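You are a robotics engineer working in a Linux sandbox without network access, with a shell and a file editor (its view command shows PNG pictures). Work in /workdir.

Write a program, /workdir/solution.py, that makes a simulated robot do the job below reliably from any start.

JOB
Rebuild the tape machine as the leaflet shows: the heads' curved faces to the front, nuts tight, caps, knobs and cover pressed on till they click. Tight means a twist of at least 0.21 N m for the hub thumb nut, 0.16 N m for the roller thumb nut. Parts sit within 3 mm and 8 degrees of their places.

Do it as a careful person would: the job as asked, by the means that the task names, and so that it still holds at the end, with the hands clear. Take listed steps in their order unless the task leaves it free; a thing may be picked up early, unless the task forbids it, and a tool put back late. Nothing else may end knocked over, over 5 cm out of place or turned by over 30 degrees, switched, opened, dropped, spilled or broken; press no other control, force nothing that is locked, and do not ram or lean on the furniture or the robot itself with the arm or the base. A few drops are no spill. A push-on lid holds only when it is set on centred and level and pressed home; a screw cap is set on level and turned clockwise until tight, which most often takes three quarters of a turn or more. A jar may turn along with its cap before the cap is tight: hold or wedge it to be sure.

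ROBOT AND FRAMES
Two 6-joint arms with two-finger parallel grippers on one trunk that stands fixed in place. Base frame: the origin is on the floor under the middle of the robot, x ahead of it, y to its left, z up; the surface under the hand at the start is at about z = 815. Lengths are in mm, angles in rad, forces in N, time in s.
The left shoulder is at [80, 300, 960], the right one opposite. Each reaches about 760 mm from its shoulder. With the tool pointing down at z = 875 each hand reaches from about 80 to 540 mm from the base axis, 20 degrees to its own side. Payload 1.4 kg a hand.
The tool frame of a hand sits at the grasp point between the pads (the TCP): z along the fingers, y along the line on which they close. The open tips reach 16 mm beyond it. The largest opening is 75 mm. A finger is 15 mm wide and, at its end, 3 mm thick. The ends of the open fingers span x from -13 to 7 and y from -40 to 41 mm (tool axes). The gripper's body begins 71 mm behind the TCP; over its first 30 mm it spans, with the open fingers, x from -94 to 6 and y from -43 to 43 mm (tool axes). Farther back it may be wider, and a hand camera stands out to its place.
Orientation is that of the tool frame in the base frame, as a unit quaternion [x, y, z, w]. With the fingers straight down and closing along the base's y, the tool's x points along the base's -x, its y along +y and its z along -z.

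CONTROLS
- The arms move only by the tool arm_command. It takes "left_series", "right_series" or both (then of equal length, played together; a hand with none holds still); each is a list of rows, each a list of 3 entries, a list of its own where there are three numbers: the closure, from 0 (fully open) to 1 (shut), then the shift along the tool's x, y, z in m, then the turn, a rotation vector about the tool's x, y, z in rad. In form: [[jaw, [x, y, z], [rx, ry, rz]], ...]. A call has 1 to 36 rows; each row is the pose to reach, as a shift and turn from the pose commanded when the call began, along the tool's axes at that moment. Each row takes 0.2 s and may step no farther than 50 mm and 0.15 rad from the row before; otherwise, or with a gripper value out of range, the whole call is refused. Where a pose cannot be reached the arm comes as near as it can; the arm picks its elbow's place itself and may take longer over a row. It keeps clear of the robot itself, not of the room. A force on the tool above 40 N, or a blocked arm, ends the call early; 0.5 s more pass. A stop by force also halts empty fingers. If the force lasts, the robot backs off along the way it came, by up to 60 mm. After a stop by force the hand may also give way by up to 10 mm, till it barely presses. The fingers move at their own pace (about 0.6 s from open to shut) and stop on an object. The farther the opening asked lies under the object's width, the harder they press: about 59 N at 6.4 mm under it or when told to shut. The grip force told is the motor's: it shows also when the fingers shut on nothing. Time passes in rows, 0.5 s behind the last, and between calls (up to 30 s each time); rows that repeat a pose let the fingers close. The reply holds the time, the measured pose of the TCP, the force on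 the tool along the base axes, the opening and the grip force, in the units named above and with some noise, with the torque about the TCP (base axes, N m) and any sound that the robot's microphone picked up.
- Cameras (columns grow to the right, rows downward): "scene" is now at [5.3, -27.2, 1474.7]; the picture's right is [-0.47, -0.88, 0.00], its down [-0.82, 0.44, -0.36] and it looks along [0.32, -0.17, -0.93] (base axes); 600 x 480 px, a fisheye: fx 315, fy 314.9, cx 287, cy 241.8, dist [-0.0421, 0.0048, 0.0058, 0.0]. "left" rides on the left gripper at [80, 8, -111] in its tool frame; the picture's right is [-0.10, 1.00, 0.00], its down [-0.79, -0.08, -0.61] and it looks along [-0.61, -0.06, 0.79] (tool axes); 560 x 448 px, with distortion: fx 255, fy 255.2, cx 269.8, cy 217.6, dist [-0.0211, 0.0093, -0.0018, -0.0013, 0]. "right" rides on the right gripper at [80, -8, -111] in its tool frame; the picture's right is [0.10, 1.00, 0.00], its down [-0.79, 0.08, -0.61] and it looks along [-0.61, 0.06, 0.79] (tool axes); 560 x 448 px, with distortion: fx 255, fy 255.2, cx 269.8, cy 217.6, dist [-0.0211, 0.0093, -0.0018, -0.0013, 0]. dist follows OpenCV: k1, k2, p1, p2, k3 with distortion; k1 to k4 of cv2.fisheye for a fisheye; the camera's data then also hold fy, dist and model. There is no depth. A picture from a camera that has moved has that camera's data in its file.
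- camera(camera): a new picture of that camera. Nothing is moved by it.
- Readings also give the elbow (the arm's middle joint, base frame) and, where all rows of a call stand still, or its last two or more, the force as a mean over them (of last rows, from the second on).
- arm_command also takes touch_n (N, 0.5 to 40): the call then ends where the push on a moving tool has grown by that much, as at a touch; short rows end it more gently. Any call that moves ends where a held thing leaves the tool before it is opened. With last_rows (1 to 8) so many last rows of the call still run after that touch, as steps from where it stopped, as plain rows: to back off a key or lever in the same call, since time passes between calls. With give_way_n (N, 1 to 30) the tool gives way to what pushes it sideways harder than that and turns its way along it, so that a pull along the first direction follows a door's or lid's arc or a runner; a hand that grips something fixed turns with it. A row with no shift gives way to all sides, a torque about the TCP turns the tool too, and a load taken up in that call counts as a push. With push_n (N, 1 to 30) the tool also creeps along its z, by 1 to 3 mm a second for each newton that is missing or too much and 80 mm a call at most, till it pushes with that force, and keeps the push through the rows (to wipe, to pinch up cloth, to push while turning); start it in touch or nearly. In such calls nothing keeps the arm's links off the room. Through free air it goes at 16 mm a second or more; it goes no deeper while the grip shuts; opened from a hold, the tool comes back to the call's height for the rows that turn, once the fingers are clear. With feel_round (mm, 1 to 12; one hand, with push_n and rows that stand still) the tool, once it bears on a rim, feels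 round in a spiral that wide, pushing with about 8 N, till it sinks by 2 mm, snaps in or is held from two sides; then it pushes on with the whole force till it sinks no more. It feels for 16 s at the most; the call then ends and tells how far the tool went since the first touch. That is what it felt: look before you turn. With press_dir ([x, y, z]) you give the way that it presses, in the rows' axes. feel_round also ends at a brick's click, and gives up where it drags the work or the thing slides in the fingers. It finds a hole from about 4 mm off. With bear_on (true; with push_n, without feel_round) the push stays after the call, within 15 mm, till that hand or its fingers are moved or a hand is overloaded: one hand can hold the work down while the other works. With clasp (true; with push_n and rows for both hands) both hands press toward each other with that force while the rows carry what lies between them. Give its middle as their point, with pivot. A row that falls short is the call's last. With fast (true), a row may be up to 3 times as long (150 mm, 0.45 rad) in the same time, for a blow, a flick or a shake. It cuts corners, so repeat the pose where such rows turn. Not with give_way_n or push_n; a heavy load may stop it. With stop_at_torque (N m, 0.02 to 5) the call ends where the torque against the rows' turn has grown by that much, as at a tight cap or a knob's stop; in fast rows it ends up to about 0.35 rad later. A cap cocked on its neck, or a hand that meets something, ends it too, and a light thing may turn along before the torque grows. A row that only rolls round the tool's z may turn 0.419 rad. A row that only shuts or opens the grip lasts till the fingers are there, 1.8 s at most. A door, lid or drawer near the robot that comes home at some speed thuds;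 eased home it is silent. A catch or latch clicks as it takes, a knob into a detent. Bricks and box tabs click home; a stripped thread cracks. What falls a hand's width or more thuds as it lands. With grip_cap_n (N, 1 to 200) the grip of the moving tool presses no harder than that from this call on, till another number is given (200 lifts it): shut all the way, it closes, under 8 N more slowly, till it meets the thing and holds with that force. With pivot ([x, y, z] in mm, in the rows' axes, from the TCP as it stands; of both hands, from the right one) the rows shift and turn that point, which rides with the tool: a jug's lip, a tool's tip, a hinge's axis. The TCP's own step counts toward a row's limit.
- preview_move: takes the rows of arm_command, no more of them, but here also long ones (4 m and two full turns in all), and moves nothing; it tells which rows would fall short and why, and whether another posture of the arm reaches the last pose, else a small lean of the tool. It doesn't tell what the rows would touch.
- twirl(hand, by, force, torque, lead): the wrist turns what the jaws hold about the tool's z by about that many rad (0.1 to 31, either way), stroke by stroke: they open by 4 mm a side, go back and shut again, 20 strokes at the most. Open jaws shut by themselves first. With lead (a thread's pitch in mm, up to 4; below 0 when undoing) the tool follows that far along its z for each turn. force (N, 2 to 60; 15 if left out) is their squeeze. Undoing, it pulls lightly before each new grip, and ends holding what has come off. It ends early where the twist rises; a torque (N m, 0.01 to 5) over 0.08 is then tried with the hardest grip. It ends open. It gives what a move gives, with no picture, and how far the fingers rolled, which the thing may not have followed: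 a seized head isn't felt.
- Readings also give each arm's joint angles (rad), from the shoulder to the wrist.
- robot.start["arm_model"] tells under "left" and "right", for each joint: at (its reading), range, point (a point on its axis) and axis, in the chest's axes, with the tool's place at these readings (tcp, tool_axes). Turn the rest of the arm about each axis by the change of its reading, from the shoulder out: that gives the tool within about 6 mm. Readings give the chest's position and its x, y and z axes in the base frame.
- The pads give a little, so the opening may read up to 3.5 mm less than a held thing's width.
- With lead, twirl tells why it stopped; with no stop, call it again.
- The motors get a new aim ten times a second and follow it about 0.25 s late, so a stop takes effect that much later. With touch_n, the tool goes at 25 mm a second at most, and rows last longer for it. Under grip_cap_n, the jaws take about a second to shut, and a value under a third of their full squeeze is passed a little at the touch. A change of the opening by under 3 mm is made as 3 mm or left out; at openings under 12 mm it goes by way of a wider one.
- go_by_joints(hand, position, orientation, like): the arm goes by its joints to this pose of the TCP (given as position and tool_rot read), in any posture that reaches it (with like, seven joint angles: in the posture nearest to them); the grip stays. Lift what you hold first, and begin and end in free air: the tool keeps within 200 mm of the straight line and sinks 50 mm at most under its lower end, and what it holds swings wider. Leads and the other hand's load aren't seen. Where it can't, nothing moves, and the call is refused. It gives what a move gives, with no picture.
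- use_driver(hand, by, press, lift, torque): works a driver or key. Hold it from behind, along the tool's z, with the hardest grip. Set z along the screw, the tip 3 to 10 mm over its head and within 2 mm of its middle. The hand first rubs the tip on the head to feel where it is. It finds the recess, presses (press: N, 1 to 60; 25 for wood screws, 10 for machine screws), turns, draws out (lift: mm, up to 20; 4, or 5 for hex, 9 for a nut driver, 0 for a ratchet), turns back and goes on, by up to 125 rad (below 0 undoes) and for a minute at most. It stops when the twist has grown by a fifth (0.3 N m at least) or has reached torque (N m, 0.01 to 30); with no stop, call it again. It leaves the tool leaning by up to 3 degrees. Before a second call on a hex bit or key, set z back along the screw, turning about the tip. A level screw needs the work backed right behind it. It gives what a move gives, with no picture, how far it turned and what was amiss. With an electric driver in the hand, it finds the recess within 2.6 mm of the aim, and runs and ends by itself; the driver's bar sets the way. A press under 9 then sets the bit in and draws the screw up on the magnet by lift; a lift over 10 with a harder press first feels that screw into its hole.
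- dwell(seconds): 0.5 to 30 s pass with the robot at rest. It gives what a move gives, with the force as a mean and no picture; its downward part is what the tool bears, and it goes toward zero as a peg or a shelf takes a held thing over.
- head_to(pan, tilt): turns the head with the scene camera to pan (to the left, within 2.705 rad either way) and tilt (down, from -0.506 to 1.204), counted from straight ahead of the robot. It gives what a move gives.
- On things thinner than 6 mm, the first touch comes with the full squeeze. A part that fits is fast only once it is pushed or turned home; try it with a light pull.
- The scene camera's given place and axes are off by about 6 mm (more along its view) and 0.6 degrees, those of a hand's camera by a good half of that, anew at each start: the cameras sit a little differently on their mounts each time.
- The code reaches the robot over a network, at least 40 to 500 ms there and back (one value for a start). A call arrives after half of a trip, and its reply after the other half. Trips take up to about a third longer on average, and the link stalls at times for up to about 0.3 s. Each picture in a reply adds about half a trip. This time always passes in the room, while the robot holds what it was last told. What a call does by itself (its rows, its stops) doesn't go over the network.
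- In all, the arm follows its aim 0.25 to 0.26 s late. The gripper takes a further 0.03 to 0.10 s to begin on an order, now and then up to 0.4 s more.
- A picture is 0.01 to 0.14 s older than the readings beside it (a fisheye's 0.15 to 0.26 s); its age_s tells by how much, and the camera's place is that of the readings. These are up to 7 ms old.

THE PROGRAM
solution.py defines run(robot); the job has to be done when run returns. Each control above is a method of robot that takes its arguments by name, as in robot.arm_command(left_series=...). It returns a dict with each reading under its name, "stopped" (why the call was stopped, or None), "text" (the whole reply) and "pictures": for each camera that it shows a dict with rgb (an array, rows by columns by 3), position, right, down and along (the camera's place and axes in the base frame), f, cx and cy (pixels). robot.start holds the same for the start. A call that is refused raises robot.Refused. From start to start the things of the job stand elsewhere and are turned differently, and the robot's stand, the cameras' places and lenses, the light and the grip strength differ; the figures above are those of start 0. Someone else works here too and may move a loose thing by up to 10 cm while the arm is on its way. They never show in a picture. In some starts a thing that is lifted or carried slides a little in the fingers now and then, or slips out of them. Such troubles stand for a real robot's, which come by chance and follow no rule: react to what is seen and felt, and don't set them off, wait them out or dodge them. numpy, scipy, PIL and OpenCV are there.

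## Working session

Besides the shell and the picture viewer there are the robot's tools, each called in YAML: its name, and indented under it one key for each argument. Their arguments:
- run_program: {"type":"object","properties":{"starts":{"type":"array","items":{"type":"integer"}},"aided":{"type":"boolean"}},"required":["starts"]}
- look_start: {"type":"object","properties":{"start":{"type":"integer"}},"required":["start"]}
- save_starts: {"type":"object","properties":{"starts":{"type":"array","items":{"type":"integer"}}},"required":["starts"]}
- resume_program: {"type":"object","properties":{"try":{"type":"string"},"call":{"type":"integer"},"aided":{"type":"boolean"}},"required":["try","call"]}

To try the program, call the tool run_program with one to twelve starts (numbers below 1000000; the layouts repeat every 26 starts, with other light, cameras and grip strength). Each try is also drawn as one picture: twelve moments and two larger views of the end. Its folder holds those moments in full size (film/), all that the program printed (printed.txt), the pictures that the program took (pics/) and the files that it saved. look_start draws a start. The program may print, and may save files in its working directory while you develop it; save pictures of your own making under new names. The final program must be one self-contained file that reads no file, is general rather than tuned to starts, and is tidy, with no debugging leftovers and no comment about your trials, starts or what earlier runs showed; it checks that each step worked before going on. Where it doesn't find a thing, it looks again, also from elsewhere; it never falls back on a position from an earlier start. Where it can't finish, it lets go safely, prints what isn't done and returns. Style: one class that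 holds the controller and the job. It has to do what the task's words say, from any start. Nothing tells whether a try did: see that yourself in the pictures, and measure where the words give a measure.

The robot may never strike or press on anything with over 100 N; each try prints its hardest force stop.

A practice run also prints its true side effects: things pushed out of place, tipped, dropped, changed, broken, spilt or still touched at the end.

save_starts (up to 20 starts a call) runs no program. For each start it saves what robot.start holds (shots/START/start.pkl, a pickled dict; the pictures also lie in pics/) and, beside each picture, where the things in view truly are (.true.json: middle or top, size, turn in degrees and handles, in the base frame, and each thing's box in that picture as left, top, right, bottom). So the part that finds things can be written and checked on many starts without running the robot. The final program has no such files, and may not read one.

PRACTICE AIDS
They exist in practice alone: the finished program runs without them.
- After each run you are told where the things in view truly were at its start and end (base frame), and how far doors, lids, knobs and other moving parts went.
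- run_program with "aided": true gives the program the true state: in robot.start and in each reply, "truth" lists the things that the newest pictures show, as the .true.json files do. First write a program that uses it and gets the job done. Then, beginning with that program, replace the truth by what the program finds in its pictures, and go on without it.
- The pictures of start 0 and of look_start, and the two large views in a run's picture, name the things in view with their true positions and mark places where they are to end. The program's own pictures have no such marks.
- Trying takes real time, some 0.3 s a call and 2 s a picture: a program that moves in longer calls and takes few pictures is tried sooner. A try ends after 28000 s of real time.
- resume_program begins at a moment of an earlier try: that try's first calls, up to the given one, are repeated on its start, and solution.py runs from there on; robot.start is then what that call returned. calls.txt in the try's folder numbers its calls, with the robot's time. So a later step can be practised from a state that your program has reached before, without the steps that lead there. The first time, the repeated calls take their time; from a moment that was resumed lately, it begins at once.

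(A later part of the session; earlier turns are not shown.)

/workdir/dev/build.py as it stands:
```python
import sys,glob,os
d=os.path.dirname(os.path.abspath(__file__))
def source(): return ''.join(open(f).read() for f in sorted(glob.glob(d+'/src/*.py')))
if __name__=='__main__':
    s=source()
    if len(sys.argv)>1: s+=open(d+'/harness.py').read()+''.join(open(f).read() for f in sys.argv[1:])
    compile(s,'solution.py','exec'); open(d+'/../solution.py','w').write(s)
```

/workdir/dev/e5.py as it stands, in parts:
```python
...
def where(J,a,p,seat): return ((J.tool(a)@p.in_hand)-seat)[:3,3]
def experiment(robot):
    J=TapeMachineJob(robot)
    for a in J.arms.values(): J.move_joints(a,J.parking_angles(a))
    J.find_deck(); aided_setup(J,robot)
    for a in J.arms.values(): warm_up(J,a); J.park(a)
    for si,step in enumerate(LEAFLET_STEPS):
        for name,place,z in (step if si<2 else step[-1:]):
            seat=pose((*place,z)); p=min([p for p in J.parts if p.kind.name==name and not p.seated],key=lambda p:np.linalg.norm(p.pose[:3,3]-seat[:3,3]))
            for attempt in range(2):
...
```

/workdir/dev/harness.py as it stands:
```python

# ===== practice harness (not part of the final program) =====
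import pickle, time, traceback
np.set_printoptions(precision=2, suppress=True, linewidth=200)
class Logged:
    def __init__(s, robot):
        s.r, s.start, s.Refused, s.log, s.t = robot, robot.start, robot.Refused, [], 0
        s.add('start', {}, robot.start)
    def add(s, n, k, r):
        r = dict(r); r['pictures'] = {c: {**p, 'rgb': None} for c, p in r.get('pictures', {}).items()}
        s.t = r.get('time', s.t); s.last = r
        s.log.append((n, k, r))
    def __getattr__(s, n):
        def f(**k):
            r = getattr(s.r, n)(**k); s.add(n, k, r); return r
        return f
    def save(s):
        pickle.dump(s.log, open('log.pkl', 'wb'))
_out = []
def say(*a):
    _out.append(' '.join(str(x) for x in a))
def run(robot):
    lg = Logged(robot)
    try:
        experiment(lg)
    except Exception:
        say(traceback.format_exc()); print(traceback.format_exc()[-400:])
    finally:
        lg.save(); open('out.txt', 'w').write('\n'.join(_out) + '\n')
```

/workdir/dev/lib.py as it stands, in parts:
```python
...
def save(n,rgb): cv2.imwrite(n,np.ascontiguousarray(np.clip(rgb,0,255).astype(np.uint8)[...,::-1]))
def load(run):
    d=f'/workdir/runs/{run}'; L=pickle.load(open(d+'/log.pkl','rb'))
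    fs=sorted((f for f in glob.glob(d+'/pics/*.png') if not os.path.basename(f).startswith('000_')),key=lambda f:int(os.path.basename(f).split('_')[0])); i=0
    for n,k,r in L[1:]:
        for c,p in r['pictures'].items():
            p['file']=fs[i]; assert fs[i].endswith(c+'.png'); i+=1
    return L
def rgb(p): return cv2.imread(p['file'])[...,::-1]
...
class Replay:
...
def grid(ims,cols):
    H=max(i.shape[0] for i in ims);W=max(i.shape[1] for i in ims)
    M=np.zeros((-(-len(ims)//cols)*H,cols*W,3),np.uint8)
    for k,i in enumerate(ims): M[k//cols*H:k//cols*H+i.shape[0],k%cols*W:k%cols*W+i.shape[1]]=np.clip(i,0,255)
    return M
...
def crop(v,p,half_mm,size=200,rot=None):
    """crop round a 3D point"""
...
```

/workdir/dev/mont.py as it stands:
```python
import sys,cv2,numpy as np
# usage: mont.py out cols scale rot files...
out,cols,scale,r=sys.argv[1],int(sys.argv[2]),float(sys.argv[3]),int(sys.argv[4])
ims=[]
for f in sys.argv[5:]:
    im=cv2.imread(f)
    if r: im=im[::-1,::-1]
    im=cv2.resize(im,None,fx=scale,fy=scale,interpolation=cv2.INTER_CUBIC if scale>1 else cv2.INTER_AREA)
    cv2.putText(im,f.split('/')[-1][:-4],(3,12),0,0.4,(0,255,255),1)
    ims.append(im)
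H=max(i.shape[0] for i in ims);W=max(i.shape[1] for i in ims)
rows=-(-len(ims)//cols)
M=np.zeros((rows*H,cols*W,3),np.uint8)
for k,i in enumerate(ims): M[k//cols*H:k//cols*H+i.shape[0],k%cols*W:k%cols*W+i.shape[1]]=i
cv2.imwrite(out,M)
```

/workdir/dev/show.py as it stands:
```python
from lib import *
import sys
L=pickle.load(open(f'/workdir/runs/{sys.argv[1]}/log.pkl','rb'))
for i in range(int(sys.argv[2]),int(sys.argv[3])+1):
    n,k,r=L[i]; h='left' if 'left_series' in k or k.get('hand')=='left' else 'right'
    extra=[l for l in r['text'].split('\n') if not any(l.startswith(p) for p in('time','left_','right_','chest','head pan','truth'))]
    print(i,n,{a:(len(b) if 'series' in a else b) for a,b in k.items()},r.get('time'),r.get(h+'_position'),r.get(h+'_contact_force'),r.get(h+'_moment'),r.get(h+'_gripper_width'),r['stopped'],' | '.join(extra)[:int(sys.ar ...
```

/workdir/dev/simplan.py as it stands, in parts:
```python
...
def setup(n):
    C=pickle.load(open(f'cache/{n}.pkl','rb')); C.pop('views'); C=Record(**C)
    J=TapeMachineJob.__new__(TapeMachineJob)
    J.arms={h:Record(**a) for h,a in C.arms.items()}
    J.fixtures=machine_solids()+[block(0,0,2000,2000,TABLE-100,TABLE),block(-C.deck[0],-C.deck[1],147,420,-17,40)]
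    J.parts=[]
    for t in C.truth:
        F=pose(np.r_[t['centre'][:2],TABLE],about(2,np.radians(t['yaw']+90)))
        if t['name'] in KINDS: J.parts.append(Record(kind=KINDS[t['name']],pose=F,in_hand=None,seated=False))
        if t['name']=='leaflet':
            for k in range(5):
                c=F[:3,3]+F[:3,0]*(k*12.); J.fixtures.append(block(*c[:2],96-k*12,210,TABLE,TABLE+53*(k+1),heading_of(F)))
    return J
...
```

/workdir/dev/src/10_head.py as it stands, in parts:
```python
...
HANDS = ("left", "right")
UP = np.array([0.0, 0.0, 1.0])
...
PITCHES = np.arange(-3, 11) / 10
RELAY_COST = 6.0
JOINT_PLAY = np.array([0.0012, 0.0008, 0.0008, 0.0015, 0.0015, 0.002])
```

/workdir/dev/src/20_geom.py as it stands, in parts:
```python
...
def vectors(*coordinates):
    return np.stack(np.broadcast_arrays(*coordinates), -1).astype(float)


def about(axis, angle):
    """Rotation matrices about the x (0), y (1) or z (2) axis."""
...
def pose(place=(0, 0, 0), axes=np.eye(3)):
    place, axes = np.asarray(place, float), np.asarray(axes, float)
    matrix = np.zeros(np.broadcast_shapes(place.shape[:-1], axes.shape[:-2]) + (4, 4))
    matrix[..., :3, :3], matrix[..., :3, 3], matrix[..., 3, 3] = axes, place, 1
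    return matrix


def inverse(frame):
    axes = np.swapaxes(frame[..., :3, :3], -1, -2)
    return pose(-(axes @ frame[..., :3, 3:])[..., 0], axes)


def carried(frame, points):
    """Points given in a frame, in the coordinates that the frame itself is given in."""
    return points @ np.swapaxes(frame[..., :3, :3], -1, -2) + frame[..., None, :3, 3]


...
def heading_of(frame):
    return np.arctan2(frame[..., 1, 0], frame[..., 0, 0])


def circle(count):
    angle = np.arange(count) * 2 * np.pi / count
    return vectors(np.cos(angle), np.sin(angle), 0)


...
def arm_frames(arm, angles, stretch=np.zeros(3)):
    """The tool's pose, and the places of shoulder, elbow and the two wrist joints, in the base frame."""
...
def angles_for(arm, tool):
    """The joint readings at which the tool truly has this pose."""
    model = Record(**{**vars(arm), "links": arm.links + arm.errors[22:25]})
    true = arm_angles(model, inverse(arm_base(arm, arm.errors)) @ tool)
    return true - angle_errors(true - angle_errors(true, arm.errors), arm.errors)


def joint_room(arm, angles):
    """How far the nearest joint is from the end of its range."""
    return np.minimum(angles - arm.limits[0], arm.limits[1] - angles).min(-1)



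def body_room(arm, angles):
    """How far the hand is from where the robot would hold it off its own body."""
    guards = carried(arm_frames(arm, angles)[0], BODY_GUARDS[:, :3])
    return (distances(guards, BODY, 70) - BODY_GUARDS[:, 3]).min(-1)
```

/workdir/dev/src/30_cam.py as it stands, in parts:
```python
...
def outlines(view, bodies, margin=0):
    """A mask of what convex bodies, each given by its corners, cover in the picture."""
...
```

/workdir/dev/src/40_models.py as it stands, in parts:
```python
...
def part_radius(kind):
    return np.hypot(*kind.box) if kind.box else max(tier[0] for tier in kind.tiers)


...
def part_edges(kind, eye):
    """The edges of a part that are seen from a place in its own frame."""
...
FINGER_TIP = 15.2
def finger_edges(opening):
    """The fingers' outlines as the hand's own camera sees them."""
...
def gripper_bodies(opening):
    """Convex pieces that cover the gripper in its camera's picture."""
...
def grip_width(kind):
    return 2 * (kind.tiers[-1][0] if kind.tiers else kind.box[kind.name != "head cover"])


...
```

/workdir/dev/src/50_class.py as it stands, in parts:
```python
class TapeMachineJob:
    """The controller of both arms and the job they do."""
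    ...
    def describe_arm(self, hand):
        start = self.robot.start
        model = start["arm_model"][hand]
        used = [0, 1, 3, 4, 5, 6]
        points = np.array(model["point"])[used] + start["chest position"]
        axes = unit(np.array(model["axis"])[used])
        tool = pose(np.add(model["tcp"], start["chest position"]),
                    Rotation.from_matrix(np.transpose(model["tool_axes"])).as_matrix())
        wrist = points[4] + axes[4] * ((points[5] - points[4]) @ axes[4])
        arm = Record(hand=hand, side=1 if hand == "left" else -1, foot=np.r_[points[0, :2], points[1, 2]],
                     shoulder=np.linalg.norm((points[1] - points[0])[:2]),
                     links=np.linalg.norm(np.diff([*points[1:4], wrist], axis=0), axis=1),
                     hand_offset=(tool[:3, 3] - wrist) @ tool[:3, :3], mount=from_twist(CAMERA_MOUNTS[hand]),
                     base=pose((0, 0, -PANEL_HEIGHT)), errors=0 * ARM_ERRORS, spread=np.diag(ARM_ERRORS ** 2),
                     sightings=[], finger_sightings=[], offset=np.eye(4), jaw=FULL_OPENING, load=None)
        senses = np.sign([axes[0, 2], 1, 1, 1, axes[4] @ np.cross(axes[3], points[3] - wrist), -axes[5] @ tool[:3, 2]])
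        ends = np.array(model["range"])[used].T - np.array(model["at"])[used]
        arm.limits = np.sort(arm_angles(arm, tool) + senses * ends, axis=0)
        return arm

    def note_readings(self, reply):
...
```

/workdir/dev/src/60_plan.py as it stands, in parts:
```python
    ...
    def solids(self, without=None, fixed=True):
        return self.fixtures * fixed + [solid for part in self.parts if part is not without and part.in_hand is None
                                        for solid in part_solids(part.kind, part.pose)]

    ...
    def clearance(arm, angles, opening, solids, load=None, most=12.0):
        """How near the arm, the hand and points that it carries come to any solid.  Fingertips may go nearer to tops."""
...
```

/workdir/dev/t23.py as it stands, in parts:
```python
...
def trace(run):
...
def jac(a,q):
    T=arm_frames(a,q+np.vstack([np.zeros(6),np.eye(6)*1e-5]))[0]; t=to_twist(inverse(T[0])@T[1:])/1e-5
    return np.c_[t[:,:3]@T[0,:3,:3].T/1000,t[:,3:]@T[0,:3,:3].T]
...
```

```bash
cd /workdir/dev; cat > t24.py <<'E'
from t23 import *
run='016_start12'
L=pickle.load(open(f'/workdir/runs/{run}/log.pkl','rb')); D=[d for d in trace(run) if d.h=='left']
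Q=np.array([np.array(L[d.i][2]['left_joint angles'])[[0,1,3,4,5,6]] for d in D]); A=np.array([d.q for d in D])
s=np.sign([np.polyfit(Q[:,j],A[:,j],1)[0] for j in range(6)]); o=np.median(A-s*Q,0); print(s,o,np.std(A-s*Q,0)*1e3)
R=s*Q+o
print('pos check',np.std([arm_frames(d.a,r)[0][:3,3]-L[d.i][2]['left_position'] for d,r in zip(D,R)],0))
for k,d in enumerate(D):
    if 4<k<27 or k>len(D)-12: print(d.i,len(d.path)-1,'cmd',np.round((d.path[-1]-d.path[0])*1e3).astype(int),'moved',np.round((R[k]-R[k-1])*1e3).astype(int),'err',np.round((d.path[-1]-R[k])*1e3).astype(int),'tau',(jac(d.a,d.q)@np.r_[d.F,d.M]).round(1))
E
python3 t24.py | tr -s ' '
```

```text
[-1. 1. 1. 1. 1. 1.] [ 0. -0. -0.24 -2.9 -1.57 -0. ] [0.74 2.99 5.55 3.54 1.02 0.87]
pos check [0.27 0.31 0.31]
13 3 cmd [0 0 0 0 0 0] moved [0 0 0 0 0 0] err [ 2 -2 15 -8 6 -1] tau [-0. -0.3 0. 0.3 -0.1 -0. ]
18 4 cmd [ 0 -41 160 -119 0 0] moved [ 2 -42 179 -127 0 -2] err [ 0 -2 -4 0 6 1] tau [-0.1 -1. -2.3 -2.4 -0.1 0.2]
23 3 cmd [ 3 14 -27 13 0 -3] moved [ 0 4 -26 10 0 -2] err [ 2 8 -5 3 6 1] tau [-0. 0.3 0.5 0.5 -0. -0. ]
28 3 cmd [ 3 -12 23 -11 0 -3] moved [ 4 -2 21 -8 0 -3] err [ 1 -2 -3 0 6 1] tau [-0.3 -1.2 -2. -1.8 -0.1 0.1]
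33 3 cmd [ 0 3 -13 10 0 0] moved [ 0 0 -12 8 0 0] err [ 1 0 -4 2 6 1] tau [-0.5 1.1 1.4 1.2 -0.1 -0.1]
38 3 cmd [-6 -2 4 -2 0 6] moved [-2 0 -2 2 0 1] err [-2 -1 2 -1 6 5] tau [ 0.2 -0. -0.1 -0.1 0. -0. ]
43 4 cmd [ 0 141 -416 275 0 0] moved [ -2 40 -204 164 3 2] err [ -1 99 -210 110 3 4] tau [ 0.3 0.7 1.6 1.9 0.1 -0.2]
44 3 cmd [ 0 -102 268 -167 0 0] moved [ 2 -10 65 -57 0 0] err [-2 8 -6 0 3 3] tau [-0.1 0.9 1.4 1.4 -0. -0.1]
45 3 cmd [ -8 106 -268 163 1 8] moved [ -7 19 -79 61 0 5] err [ -3 95 -196 102 4 6] tau [ 0.5 -0.5 -0.8 -1. 0.2 0. ]
46 3 cmd [ 8 -106 268 -163 -1 -8] moved [ 3 -16 87 -68 0 -1] err [ 2 5 -14 7 3 -1] tau [ 0.3 -0.6 -0.9 -0.8 0.1 0. ]
47 3 cmd [ 37 113 -268 155 -3 -37] moved [ 37 23 -101 68 0 -37] err [ 2 94 -182 94 0 -1] tau [ 0.4 0.1 0.5 0.7 0.1 -0. ]
48 4 cmd [ -37 -113 268 -155 3 37] moved [-33 -26 112 -72 0 33] err [ -2 8 -25 11 3 3] tau [ 0.4 -0.6 -0.9 -0.9 0.1 0. ]
49 3 cmd [-31 -31 -2 34 3 31] moved [-32 -21 -12 38 0 32] err [ -1 -2 -16 7 6 2] tau [ 0.3 0.4 0.4 0.3 0.1 -0.1]
50 4 cmd [ 31 31 2 -34 -3 -31] moved [ 27 22 -6 -26 0 -25] err [ 3 7 -7 -1 3 -4] tau [ 0.1 0.2 0.8 1.1 0. -0.1]
51 3 cmd [ -42 -161 261 -98 3 41] moved [ -35 -150 250 -96 2 33] err [-4 -5 3 -3 5 5] tau [-0.1 -0.2 -1.1 -1.3 -0.1 0.1]
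52 5 cmd [ 42 161 -261 98 -3 -41] moved [ 35 149 -248 91 0 -33] err [ 3 8 -9 4 1 -4] tau [-0.5 0.4 0.8 0.9 -0.2 -0. ]
53 3 cmd [ -21 34 -124 91 2 21] moved [-18 14 -75 65 0 16] err [ 0 28 -59 30 3 1] tau [ 0.2 1.4 2.2 2.4 0.1 -0.3]
54 4 cmd [ 21 -34 124 -91 -2 -21] moved [ 18 -6 68 -60 0 -16] err [ 3 0 -2 -1 1 -4] tau [-0.3 0.6 0.7 0.6 -0.1 -0. ]
55 3 cmd [ 26 -3 -55 57 -2 -26] moved [ 26 -10 -33 42 -2 -26] err [ 2 7 -24 14 1 -3] tau [-0.2 0.1 -0.2 -0.4 -0.1 0. ]
56 4 cmd [-26 3 55 -57 2 26] moved [-21 5 26 -36 2 19] err [-2 5 5 -7 1 3] tau [ 0.2 1.6 2.5 2.6 0.1 -0.3]
57 3 cmd [ 9 115 -268 153 -1 -9] moved [ 5 26 -52 36 -2 -5] err [ 2 94 -212 110 2 -1] tau [-0.2 -0.1 -0.5 -0.8 -0. 0.1]
58 3 cmd [ -9 -115 268 -153 1 9] moved [ -5 -21 57 -42 0 3] err [-2 0 0 -1 3 5] tau [ 0.4 -0. 0. 0. 0.1 -0. ]
123 5 cmd [ 12 0 279 -280 -1 -12] moved [ 11 5 260 -275 0 -12] err [ 3 10 -2 1 -2 -4] tau [ 0.3 -0.5 -0.3 0. 0.1 0. ]
124 3 cmd [ 0 2 20 -22 0 0] moved [ 2 2 25 -23 0 0] err [ 1 10 -7 2 -2 -4] tau [-0.4 -1.3 -1.3 -0.8 -0.1 0.1]
125 3 cmd [ 0 3 19 -21 0 0] moved [ 0 1 0 -2 0 0] err [ 1 12 12 -18 -2 -4] tau [-0.3 -3.2 -2.9 -1.5 -0.1 0.2]
126 3 cmd [ 0 3 17 -21 0 0] moved [ 0 -5 9 -5 0 0] err [ 1 20 20 -33 -2 -4] tau [ 0.4 -4.5 -4.2 -2.2 0.1 0.1]
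127 3 cmd [ 0 4 16 -20 0 0] moved [ 0 -14 29 -25 0 0] err [ 1 38 7 -28 -2 -4] tau [-0.4 -3.9 -2.7 -0.7 -0.2 0.1]
128 3 cmd [ 0 5 15 -19 0 0] moved [ 0 -7 12 -10 0 0] err [ 1 50 10 -38 -2 -4] tau [ 0.3 -4.3 -2.7 -0.5 0.1 0.1]
129 3 cmd [ 0 6 13 -19 0 0] moved [ 0 -5 11 -9 0 0] err [ 1 61 12 -48 -2 -4] tau [ 0.1 -4.1 -1.9 0.4 -0. 0. ]
130 3 cmd [ 0 6 12 -18 0 0] moved [ 0 0 2 -2 0 0] err [ 1 67 22 -64 -2 -4] tau [-0. -5.9 -3.3 -0.2 -0.1 0. ]
131 3 cmd [ 0 7 11 -18 0 0] moved [0 2 0 0 0 0] err [ 1 71 34 -82 -2 -4] tau [ 0.2 -6.6 -3.5 0. -0. 0. ]
132 3 cmd [ 0 7 10 -17 0 0] moved [-2 0 1 0 0 0] err [ 3 79 43 -99 -2 -4] tau [-0. -7.7 -4.5 -0.4 -0.1 0.1]
133 5 cmd [ 0 -41 -216 257 0 0] moved [ 3 31 -164 152 -2 -2] err [ 0 6 -9 5 0 -2] tau [-0.6 2.2 3.7 3.4 -0.2 -0.1]
```

```bash
cd /workdir/dev; cat > t25.py <<'E'
from t23 import *
allr=[]
for n in range(0,24,2):
    run=f'011_start{n}' if n<12 else f'010_start{n}'
    L=pickle.load(open(f'/workdir/runs/{run}/log.pkl','rb')); out=[]
    for h in HANDS:
        D=[d for d in trace(run) if d.h==h]
        Q=np.array([np.array(L[d.i][2][h+'_joint angles'])[[0,1,3,4,5,6]] for d in D]); A=np.array([d.q for d in D])
        s=np.sign([np.polyfit(Q[:,j],A[:,j],1)[0] for j in range(6)]); o=np.median(A-s*Q,0); R=s*Q+o
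        E=np.array([d.path[-1] for d in D])-R; M=np.array([d.path[-1]-d.path[0] for d in D]); ok=np.array([d.path[-1][2]>.5 for d in D])
        b=[];c=[];sd=[]
        for j in range(6):
            m=ok&(np.abs(M[:,j])>.025); S=np.sign(M[m,j])
            if len(set(S))<2: b.append(np.nan);c.append(np.nan);sd.append(np.nan); continue
            k=np.polyfit(S,E[m,j],1); b.append(k[0]); c.append(k[1]); sd.append(np.std(E[m,j]-np.polyval(k,S)))
        allr.append([b,c,sd]); 
        if h=='left': print(n,h,'b',np.array(b)*1e3,'c',np.array(c)*1e3,s)
allr=np.array(allr)*1e3; print('mean',np.nanmean(allr,0),'\nsd',np.nanstd(allr,0))
print(L[0][2]['arm_model']['left']['at'],L[0][2]['left_joint angles'],o,s)
E
python3 t25.py | tr -s ' '
```

```text
0 left b [ 0.86 3.48 -1. 3.51 1.62 0.18] c [ 0.18 -0.13 -2.32 4.67 0.77 -0.77] [-1. 1. 1. 1. 1. 1.]
2 left b [ 0.87 2.8 0.81 -1.61 4.46 2.52] c [-0.17 -2.65 2.27 -2.73 -0.1 0.36] [-1. 1. 1. 1. 1. 1.]
4 left b [0.79 1.53 6.64 1.44 nan 5.23] c [ 0.03 -1.52 -6.58 1.88 nan -0.2 ] [-1. 1. 1. 1. 1. 1.]
6 left b [4.55 7.63 5.17 0.81 2.37 1.66] c [-0.71 1.36 -2.08 0.48 3.12 0.2 ] [-1. 1. 1. 1. 1. 1.]
8 left b [2.02 4.29 1.15 2.02 0.2 3.39] c [ 0.1 2.49 -2.08 -0.06 0.45 0.84] [-1. 1. 1. 1. 1. 1.]
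10 left b [2.58 6.87 8.88 0.33 2.28 3.89] c [-0.66 1.64 -7.3 1.93 -0.54 -0.98] [-1. 1. 1. 1. 1. 1.]
12 left b [1.63 2.73 2.81 1.95 nan 4.19] c [-0.61 -1.6 -2.81 2.79 nan 2.14] [-1. 1. 1. 1. 1. 1.]
14 left b [ 1.73 11.52 11.59 0.42 3.03 2.71] c [-1.04 0.82 -2.55 0.28 -0.03 0.66] [-1. 1. 1. 1. 1. 1.]
16 left b [ 1.69 9.6 11.01 4.11 4.53 1.32] c [-0.33 2.48 -6.32 0.02 -0.82 0.74] [-1. 1. 1. 1. 1. 1.]
18 left b [3.31 4.48 2.2 0.84 2.42 4.16] c [ 3.03 -0.95 -1.98 2.19 -2.77 -3.63] [-1. 1. 1. 1. 1. 1.]
20 left b [ 1.94 6.44 4.05 -1.03 nan 1.9 ] c [-1.09 4.46 -8.64 4.9 nan 0.36] [-1. 1. 1. 1. 1. 1.]
22 left b [ 2.51 3.81 -0. 1.57 2.61 3.05] c [ 0.49 2.15 -4.78 1.97 -0.07 0.7 ] [-1. 1. 1. 1. 1. 1.]
mean [[ 2.38 4.26 2.36 1.13 2.45 2.51]
 [-0.22 -0.14 -1.04 0.39 -0.21 -0.08]
 [ 2.23 3.45 4.9 3.06 0.63 2.42]] 
sd [[1.06 2.62 4.24 1.67 1.19 1.27]
 [1. 2.32 3.87 2.02 1.49 1.11]
 [0.64 1.25 2.31 1.61 0.96 0.84]]
[0.17436, 0.09861, 0.0, 1.59418, 1.46136, 1.56957, 0.17628] [0.175, 0.099, 0.0, 1.593, 1.461, 1.569, 0.176] [-0. -0. -0.24 -2.9 1.57 -0. ] [ 1. 1. 1. 1. -1. -1.]
```

```bash
cd /workdir/dev
python3 - <<'E'
import re
s=open('harness.py').read()
s=s.replace("        pickle.dump(s.log, open('log.pkl', 'wb'))","        pickle.dump(s.log, open('log.pkl', 'wb')); pickle.dump(_views, open('views.pkl', 'wb'))")
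s=s.replace("_out = []\n","""_out = []; _views = {}
def _recorded(method):
    def f(J, *a, **k):
        v = method(J, *a, **k); arm = v.arm; v.call = len(J.robot.log) - 1
        _views[v.call] = dict({k: x for k, x in vars(v).items() if k not in ('image', 'hidden', 'arm', 'fit', 'tones')}, hand=arm and arm.hand,
            opening=arm and arm.opening, load=arm and arm.load and (arm.load.kind.name, arm.load.in_hand), deck=J.deck,
            parts=[(p.kind.name, p.pose.copy(), p.seated) for p in J.parts if p.in_hand is None and p.kind])
        return v
    return f
TapeMachineJob.look = _recorded(TapeMachineJob.look)
TapeMachineJob.look_with_head = _recorded(TapeMachineJob.look_with_head)
""")
open('harness.py','w').write(s)
s=open('lib.py').read()
s+='''def run_views(run):
    L=load(run); V={}
    for i,w in pickle.load(open(f'/workdir/runs/{run}/views.pkl','rb')).items():
        v=Record(**w); p,=L[i][2]['pictures'].values(); v.image=rgb(p).astype(np.float32); v.truth=L[i][2].get('truth'); v.arm=None
        v.hidden=outlines(v,[carried(v.tool,b) for b in gripper_bodies(v.opening)],3) if v.hand else np.zeros(v.image.shape[:2],np.uint8); V[i]=v
    return V
def overlay(v,kind,F,half=None,size=200,label='',more=()):
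    im,f=crop(v,F[:3,3]+kind.height/2*UP,half or part_radius(kind)*1.3+8,size); im=np.ascontiguousarray(np.clip(im,0,255).astype(np.uint8))
    for G,col in ((F,(255,0,255)),*((G,(0,255,0)) for G in more)):
        for p in f(carried(G,part_edges(kind,(inverse(G)@v.pose)[:3,3])[:,:3])): cv2.circle(im,(int(round(p[0])),int(round(p[1]))),0,col,1)
    cv2.putText(im,str(label),(2,11),0,.38,(255,255,0),1); return im
'''
open('lib.py','w').write(s)
s=open('src/50_class.py').read()
s=s.replace("""senses * ends, axis=0)
""","""senses * ends, axis=0)
        arm.limits[0, 2] = STRAIGHTEST_ELBOW
""")
open('src/50_class.py','w').write(s)
s=open('src/10_head.py').read()
s=s.replace("RELAY_COST","STRAIGHTEST_ELBOW = 0.25\nJOINT_STIFFNESS = np.array([80.0, 80.0, 80.0, 10.0, 10.0, 10.0])   # N m per rad\nDITHER = np.array([0.005, 0.009, -0.011, 0.008, 0.006, 0.006])\nRELAY_COST")
open('src/10_head.py','w').write(s)
E
export OMP_NUM_THREADS=1; (python3 simplan.py $(seq 0 11) > /tmp/p1.txt &  python3 simplan.py $(seq 12 23) > /tmp/p2.txt; wait); cat /tmp/p1.txt /tmp/p2.txt; python3 mont.py /tmp/a.png 2 1 1 ../runs/015_start13/pics/{008,009}_left.png; ls ../runs/015_start13/pics/*.png | tr '\n' ' ' | sed 's/..\/runs\/015_start13\/pics\///g'; python3 show.py 015_start13 21 30 200
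```

```text
[[-3.02 -1.54 -0.21 -4.44 -1.54 -2.06]
 [ 2.58  2.06  2.81 -1.37  1.54  2.06]]
0 4s relays 0: playback head [-169  200] c13 p0.7 l-0.3 s0.0 g4.5/1.6
1 4s relays 0: hub thumb nut [ 142 -209] c7 p0.3 l-0.15 s0.0 g2.1/6.0
2 4s relays 0: FAIL playback head [-30 221]; FAIL capstan sleeve [-155  142]
3 4s relays 1: record head [-146  128] c22 p-0.1 l0.3 s0.0 g1.4/10.0
4 4s relays 0: 
5 4s relays 1: playback head [-116  218] c19 p0.1 l0.3 s0.0 g1.5/10.0
6 4s relays 0: FAIL record head [-152  173]
7 4s relays 0: 
8 4s relays 1: 
9 4s relays 1: FAIL reel table [167 -43]
10 4s relays 0: FAIL head cover [-160 -326]; FAIL guide roller [-144  -11]
11 4s relays 0: FAIL erase head [-119  216]; pinch roller [175 -56] c8 p0.4 l-0.15 s0.0 g1.9/7.0
12 5s relays 0: 
13 4s relays 0: 
14 4s relays 0: 
15 4s relays 0: pinch roller [-144  -90] c7 p0.0 l0.0 s0.0 g1.3/7.0
16 4s relays 0: 
17 4s relays 0: 
18 5s relays 1: FAIL record head [-165  189]
19 4s relays 1: FAIL pinch roller [153  64]; reel table [ 181 -152] c12 p0.7 l-0.3 s0.0 g1.5/5.0
20 4s relays 0: FAIL record head [-80 216]
21 4s relays 1: FAIL playback head [-101  223]; capstan sleeve [-130   33] c19 p-0.2 l-0.3 s0.0 g1.8/8.1
22 4s relays 1: 
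23 4s relays 0: capstan sleeve [-83 208] c13 p-0.2 l0.0 s4.0 g1.3/3.5; FAIL reel table [187  19]
000_left.png 000_right.png 000_scene.png 006_scene.png 008_left.png 011_left.png 013_left.png 017_right.png 020_right.png 023_right.png 027_left.png 036_left.png 041_left.png 047_left.png 052_left.png 056_left.png 21 camera {'camera': 'left'} None None None None None None taken
22 arm_command {'left_series': 3} 43.8 [246.5, 328.2, 809.9] [3.3, 0.4, -0.4] [0.02, 0.07, 0.03] 31.5 None left joints allow a turn about the tool's z of: [1.396, -2.443]
23 arm_command {'left_series': 3} 45.0 [245.4, 329.2, 809.5] [1.1, -1.0, -0.1] [0.01, 0.02, 0.03] 31.5 None left joints allow a turn about the tool's z of: [1.396, -2.269]
24 arm_command {'left_series': 5} 46.6 [245.5, 329.5, 783.6] [-1.4, 0.0, 14.9] [0.16, -0.2, -0.04] 31.4 None left joints allow a turn about the tool's z of: [1.396, -2.269]
25 arm_command {'left_series': 3} 47.8 [245.7, 329.7, 783.4] [-0.7, 0.4, 24.0] [0.4, -0.2, -0.11] 31.0 None left joints allow a turn about the tool's z of: [1.396, -2.269]
26 arm_command {'left_series': 3} 48.6 [245.8, 329.7, 783.4] [-0.6, 0.8, 23.4] [0.39, -0.26, -0.1] 31.0 None left hand out of reach, approached as far as the arm can: row 1 (row 1: the arm would meet the robot's body; short by 4.0 mm and 0.0 rad) | left joints allow a turn about the tool's z of: [1.396, -2.2
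27 arm_command {'left_series': 3} 49.4 [245.8, 329.6, 783.4] [0.4, 0.6, 24.6] [0.35, -0.3, -0.1] 31.0 None left hand out of reach, approached as far as the arm can: row 1 (row 1: the arm would meet the robot's body; short by 4.0 mm and 0.0 rad) | left joints allow a turn about the tool's z of: [1.396, -2.2
28 arm_command {'left_series': 3} 50.2 [245.8, 329.6, 783.4] [-0.2, 0.8, 23.7] [0.39, -0.28, -0.06] 31.0 None left hand out of reach, approached as far as the arm can: row 1 (row 1: the arm would meet the robot's body; short by 5.0 mm and 0.0 rad) | left joints allow a turn about the tool's z of: [1.396, -2.2
29 camera {'camera': 'left'} None None None None None None taken
30 arm_command {'left_series': 2} 51.6 [246.8, 332.0, 778.9] [2.0, 1.7, 17.1] [0.1, 0.02, -0.03] 0.0 None left joints allow a turn about the tool's z of: [1.396, -2.443][ WARN:0@0.018] global loadsave.cpp:275 findDecoder imread_('../runs/015_start13/pics/009_left.png'): can't open/read file: check file path/integrity
Traceback (most recent call last):
  File "/workdir/dev/mont.py", line 7, in <module>
    if r: im=im[::-1,::-1]
             ~~^^^^^^^^^^^
TypeError: 'NoneType' object is not subscriptable
```

```bash
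cd /workdir/dev; sed -i "s/    J.fixtures=machine_solids/    for a in J.arms.values(): a.limits[0,2]=STRAIGHTEST_ELBOW\n    J.fixtures=machine_solids/" simplan.py; export OMP_NUM_THREADS=1; (python3 simplan.py $(seq 0 11) > /tmp/p1.txt &  python3 simplan.py $(seq 12 23) > /tmp/p2.txt; wait); cat /tmp/p1.txt /tmp/p2.txt; python3 mont.py /tmp/a.png 2 1 1 ../runs/015_start13/pics/{027,036}_left.png
```

```text
[[-3.02 -1.54  0.25 -4.44 -1.54 -2.06]
 [ 2.58  2.06  2.81 -1.37  1.54  2.06]]
0 3s relays 1: playback head [-169  200] c15 p-0.1 l0.3 s0.0 g5.3/11.0
1 3s relays 2: FAIL hub thumb nut [ 142 -209]
2 3s relays 0: FAIL playback head [-30 221]; FAIL capstan sleeve [-155  142]
3 3s relays 2: FAIL record head [-146  128]
4 3s relays 0: 
5 3s relays 0: FAIL playback head [-116  218]
6 3s relays 0: FAIL record head [-152  173]
7 3s relays 0: 
8 3s relays 1: 
9 3s relays 3: FAIL reel table [167 -43]
10 3s relays 0: FAIL head cover [-160 -326]; FAIL guide roller [-144  -11]
11 2s relays 0: FAIL erase head [-119  216]; FAIL pinch roller [175 -56]
12 3s relays 0: 
13 3s relays 0: 
14 3s relays 0: 
15 3s relays 0: pinch roller [-144  -90] c7 p0.0 l0.0 s0.0 g1.3/7.0
16 3s relays 2: hub adaptor [-143 -125] c9 p0.6 l0.0 s-4.0 g1.4/12.0
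17 2s relays 0: FAIL reel table [182 133]
18 4s relays 0: FAIL record head [-165  189]
19 2s relays 1: FAIL pinch roller [153  64]; FAIL reel table [174 161]; FAIL reel table [ 181 -152]
20 3s relays 0: FAIL record head [-80 216]
21 3s relays 0: FAIL playback head [-101  223]; FAIL capstan sleeve [-130   33]; FAIL hub thumb nut [176 169]
22 3s relays 1: 
23 2s relays 1: capstan sleeve [-83 208] c14 p-0.1 l0.0 s4.0 g2.0/11.0; FAIL guide roller [272 331]; FAIL reel table [187  19]
```

View /tmp/a.png

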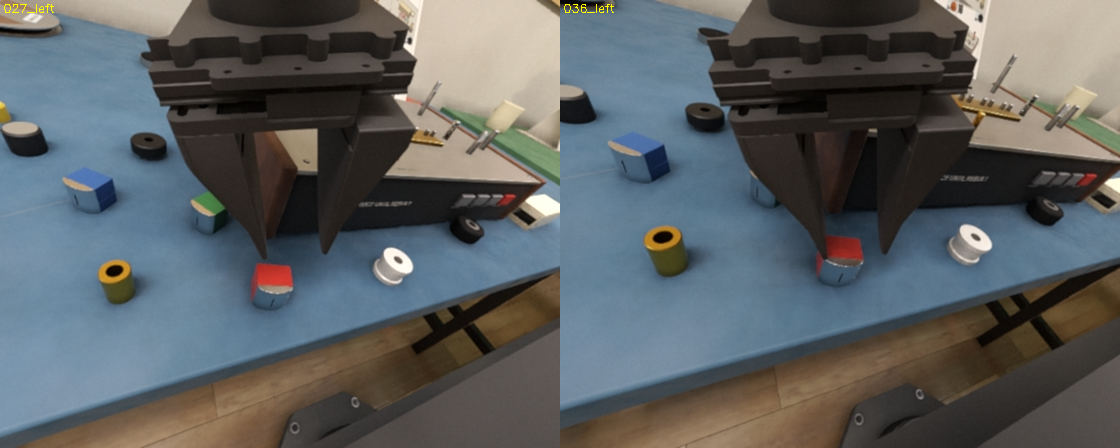

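```bash
cd /workdir/dev; cat > t26.py <<'E'
from lib import *
R=Replay('015_start13'); V=[]; STRAIGHTEST_ELBOW=-.21
import lib; lib.STRAIGHTEST_ELBOW=-.21
g=vars(lib); g['say']=lambda *a:None
exec(open('aid.py').read()+open('e5.py').read(),g)
m=TapeMachineJob.measure
def mm(J,v,p,*a):
    f=m(J,v,p,*a); V.append((v,p.kind,p.pose,f.pose,v.arm.opening)); print(v.arm.errors[16:22]*(1,1,1,57,57,57),[s[0]*(1,1,1,57,57,57) for s in v.arm.finger_sightings][-2:],(inverse(v.tool)@f.pose)[:3,3]); return f
TapeMachineJob.measure=mm
try: g['experiment'](R)
except Exception as e: print(repr(e))
ims=[]
for v,k,F0,F,op in V[:2]:
    im=overlay(v,k,F,45,450,more=[F0]); _,f=crop(v,F[:3,3]+k.height/2*UP,45,450)
    for p in f(carried(v.tool,finger_edges(op)[:,:3])): cv2.circle(im,(int(p[0]),int(p[1])),1,(255,255,0),1)
    ims.append(im)
save('/tmp/a.png',grid(ims,2))
E
python3 t26.py
```

```text
[ 2.46  2.47  0.99 -0.11 -0.03  0.1 ] [array([2.54, 2.13, 0.65, 0.01, 0.13, 0.23]), array([2.44, 2.43, 0.7 , 0.03, 0.03, 0.21])] [ 7.19 18.93 64.77]
[ 2.38  2.41  1.14 -0.11 -0.03  0.09] [array([2.44, 2.43, 0.7 , 0.03, 0.03, 0.21]), array([2.26, 2.32, 0.73, 0.02, 0.  , 0.25])] [ 1.24 12.38 40.97]
[ 2.57  2.43  0.98 -0.19  0.08  0.1 ] [array([2.44, 2.43, 0.7 , 0.03, 0.03, 0.21]), array([2.26, 2.32, 0.73, 0.02, 0.  , 0.25])] [-1.89  4.06 17.13]
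Trouble('the hand met something on its way')
```

View /tmp/a.png

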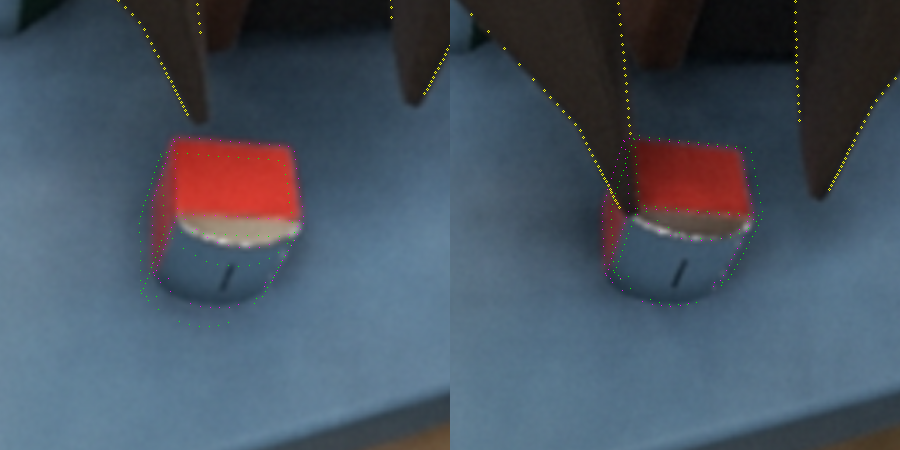

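```bash
cd /workdir/dev; cat > t27.py <<'E'
from simplan import *
HARD=[(0,-169,200),(1,142,-209),(2,-30,221),(2,-155,142),(3,-146,128),(5,-116,218),(6,-152,173),(9,167,-43),(10,-160,-326),(10,-144,-11),(11,-119,216),(11,175,-56),(16,-143,-125),(17,182,133),(18,-165,189),(19,153,64),(19,174,161),(19,181,-152),(20,-80,216),(21,-101,223),(21,-130,33),(21,176,169),(23,-83,208),(23,272,331),(23,187,19)]
def cands(part,spare=6):
    k=part.kind; r=grip_width(k)/2
    H,P,Lm,S=(a.ravel() for a in np.meshgrid(np.arange(48)*np.pi/24,np.arange(-6,13)/10,np.arange(-5,6)/10,np.array([-.5,-.25,0,.25,.5])*r))
    w=np.full(len(H),2*r)
    if k.box:
        rel=H-heading_of(part.pose); w=np.minimum(2*k.box[0]/np.abs(np.sin(rel)+1e-9),2*k.box[1]/np.abs(np.cos(rel)+1e-9))+8*np.abs(np.sin(2*rel)); 
    l=np.abs(Lm); out=[]
    for frac in (0,1):
        lo=2+(spare/2+2.5)*np.sin(l); hi=k.height-(5+w*np.sin(l))/np.cos(l); zl=lo+frac*(hi-lo)
        frame=about(2,H)@about(0,Lm); axes=frame@about(1,np.pi-P)
        corner=np.where(P>0,6.65,-8.65); low=FINGER_TIP*np.cos(P)+corner*np.sin(P); fwd=FINGER_TIP*np.sin(P)-corner*np.cos(P)
        level=w/2*np.sin(l)+zl*np.cos(l); along=S-fwd-np.sign(P+1e-9)*np.maximum(7-8*np.abs(P),2)
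        pos=part.pose[:3,3]+(frame@vectors(along,(zl+k.height)/2*np.sin(Lm),level+low)[...,None])[...,0]
        width=w*np.cos(l)+(k.height-zl)*np.sin(l); ok=(hi>=lo)&(width+spare<75)
        out.append((pose(pos,axes)[ok],np.c_[H,P,Lm,S,zl,width][ok]))
    return np.concatenate([o[0] for o in out]),np.concatenate([o[1] for o in out])
if __name__=='__main__':
  for n,x,y in HARD:
    J=setup(n); p=min(J.parts,key=lambda p:np.hypot(*(p.pose[:2,3]-(x,y)))); T,par=cands(p); S=J.solids(without=p)
    S=[s for s in S if s[6]>-1 or s[3]>19 or s[7]>-40]  # other loose parts ignored
    res=[]
    for h,a in J.arms.items():
        q=angles_for(a,T); ok=np.flatnonzero((joint_room(a,q)>0.03)&(body_room(a,q)>-6)); g=np.full(len(T),-99.)
        for wd in np.unique(np.ceil(par[ok,5]/2)*2):
            m=ok[np.ceil(par[ok,5]/2)*2==wd]; g[m]=J.clearance(a,q[m],wd+5,S)
        i=np.argmax(np.minimum(g,4)-3*np.abs(par[:,2])-.1*np.abs(par[:,3])); res.append(f'{h[0]}: n{(g>2).sum():4d} gap {g[i]:.1f} {par[i,:5]}' if len(ok) else f'{h[0]}: -')
    print(n,p.kind.name,(x,y),' '.join(res),flush=True)
E
OMP_NUM_THREADS=1 python3 t27.py | tr -s ' '
```

```text
0 playback head (-169, 200) l: n4161 gap 4.3 [ 1.18 -0.6 0. 0. 2. ] r: n3960 gap 4.3 [ 1.18 -0.6 0. 0. 2. ]
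1 hub thumb nut (142, -209) l: - r: n 30 gap 4.6 [5.5 0.3 0.2 0. 3.09]
2 playback head (-30, 221) l: n4543 gap 4.5 [ 1.18 -0.6 0. 0. 2. ] r: n 994 gap 5.0 [ 1.7 -0.2 0. 0. 2. ]
2 capstan sleeve (-155, 142) l: n 0 gap -7.8 [ 3.27 0.5 0. 0. 19. ] r: n 0 gap -18.3 [ 0. -0.3 0. -2. 19. ]
3 record head (-146, 128) l: n3219 gap 5.0 [0. 0.6 0. 0. 2. ] r: n3718 gap 5.0 [ 2.88 -0.6 0. 0. 2. ]
5 playback head (-116, 218) l: n5725 gap 5.0 [ 1.44 -0.6 0. 0. 2. ] r: n 0 gap -14.0 [ 1.05 1.1 -0.2 -6. 12.26]
6 record head (-152, 173) l: n 0 gap -2.8 [ 6.15 0. 0. 0. 18. ] r: n 0 gap -2.8 [ 6.15 0. 0. 0. 18. ]
9 reel table (167, -43) l: n 0 gap -41.4 [5.76 1.1 0. 0. 9. ] r: n 0 gap -35.0 [ 1.31 1.2 -0.1 -7. 3.36]
10 head cover (-160, -326) l: n 38 gap 4.6 [ 3.93 0.7 0. 0. 29. ] r: n2220 gap 5.0 [ 5.37 -0.6 0. 0. 2. ]
10 guide roller (-144, -11) l: n 0 gap -5.8 [ 0. 0. 0. -3.5 15. ] r: n 0 gap -5.8 [ 0. 0. 0. -3.5 15. ]
11 erase head (-119, 216) l: n5252 gap 5.0 [ 1.57 -0.6 0. 0. 2. ] r: n 67 gap 4.5 [ 2.36 0.2 -0.3 0. 3.63]
11 pinch roller (175, -56) l: n 0 gap -6.5 [4.58 1. 0.2 0. 7.6 ] r: n 1 gap 4.9 [ 0. 0.4 0.2 -9. 7.6]
16 hub adaptor (-143, -125) l: n 338 gap 4.3 [6.02 0.9 0. 0. 2. ] r: n1035 gap 5.0 [0. 0.7 0. 0. 2. ]
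17 reel table (182, 133) l: n 3 gap 4.3 [ 6.02 0.4 0. -7. 9. ] r: -
18 record head (-165, 189) l: n4350 gap 5.0 [ 1.44 -0.6 0. 0. 2. ] r: n 32 gap 4.1 [ 1.31 0.5 0. 3. 18. ]
19 pinch roller (153, 64) l: n 11 gap 7.1 [ 0. 0.4 0. 9. 15. ] r: -
19 reel table (174, 161) l: n 1 gap 4.3 [ 0. 0.4 0. -14. 9. ] r: -
19 reel table (181, -152) l: n 0 gap -13.2 [0.39 0.8 0. 0. 9. ] r: n 0 gap -14.9 [ 1.18 1. -0.1 -14. 2.55]
20 record head (-80, 216) l: n2659 gap 5.0 [ 1.57 -0.6 0. 0. 2. ] r: n 8 gap 3.9 [ 1.7 0.1 -0.3 6. 6.96]
21 playback head (-101, 223) l: n4941 gap 5.0 [ 1.18 -0.6 0. 0. 2. ] r: n4167 gap 5.0 [ 1.83 -0.6 0. 0. 2. ]
21 capstan sleeve (-130, 33) l: n 0 gap -0.0 [ 3.14 -0.1 0. 4. 19. ] r: n 0 gap -0.5 [ 6.15 0.9 0. -4. 2. ]
21 hub thumb nut (176, 169) l: n 6 gap 3.3 [ 4.97 0.9 0. -4. 11. ] r: n 34 gap 4.3 [0. 0.4 0.1 0. 7.76]
23 capstan sleeve (-83, 208) l: n 150 gap 4.5 [ 4.71 0.9 0. -4. 2. ] r: n 0 gap -21.7 [ 0.39 1.1 0. 0. 19. ]
23 guide roller (272, 331) l: n 0 gap -15.4 [ 6.15 1.1 0.3 -7. 6.1 ] r: -
23 reel table (187, 19) l: n 0 gap -29.7 [ 5.24 1.1 0.1 14. 2.55] r: -
```

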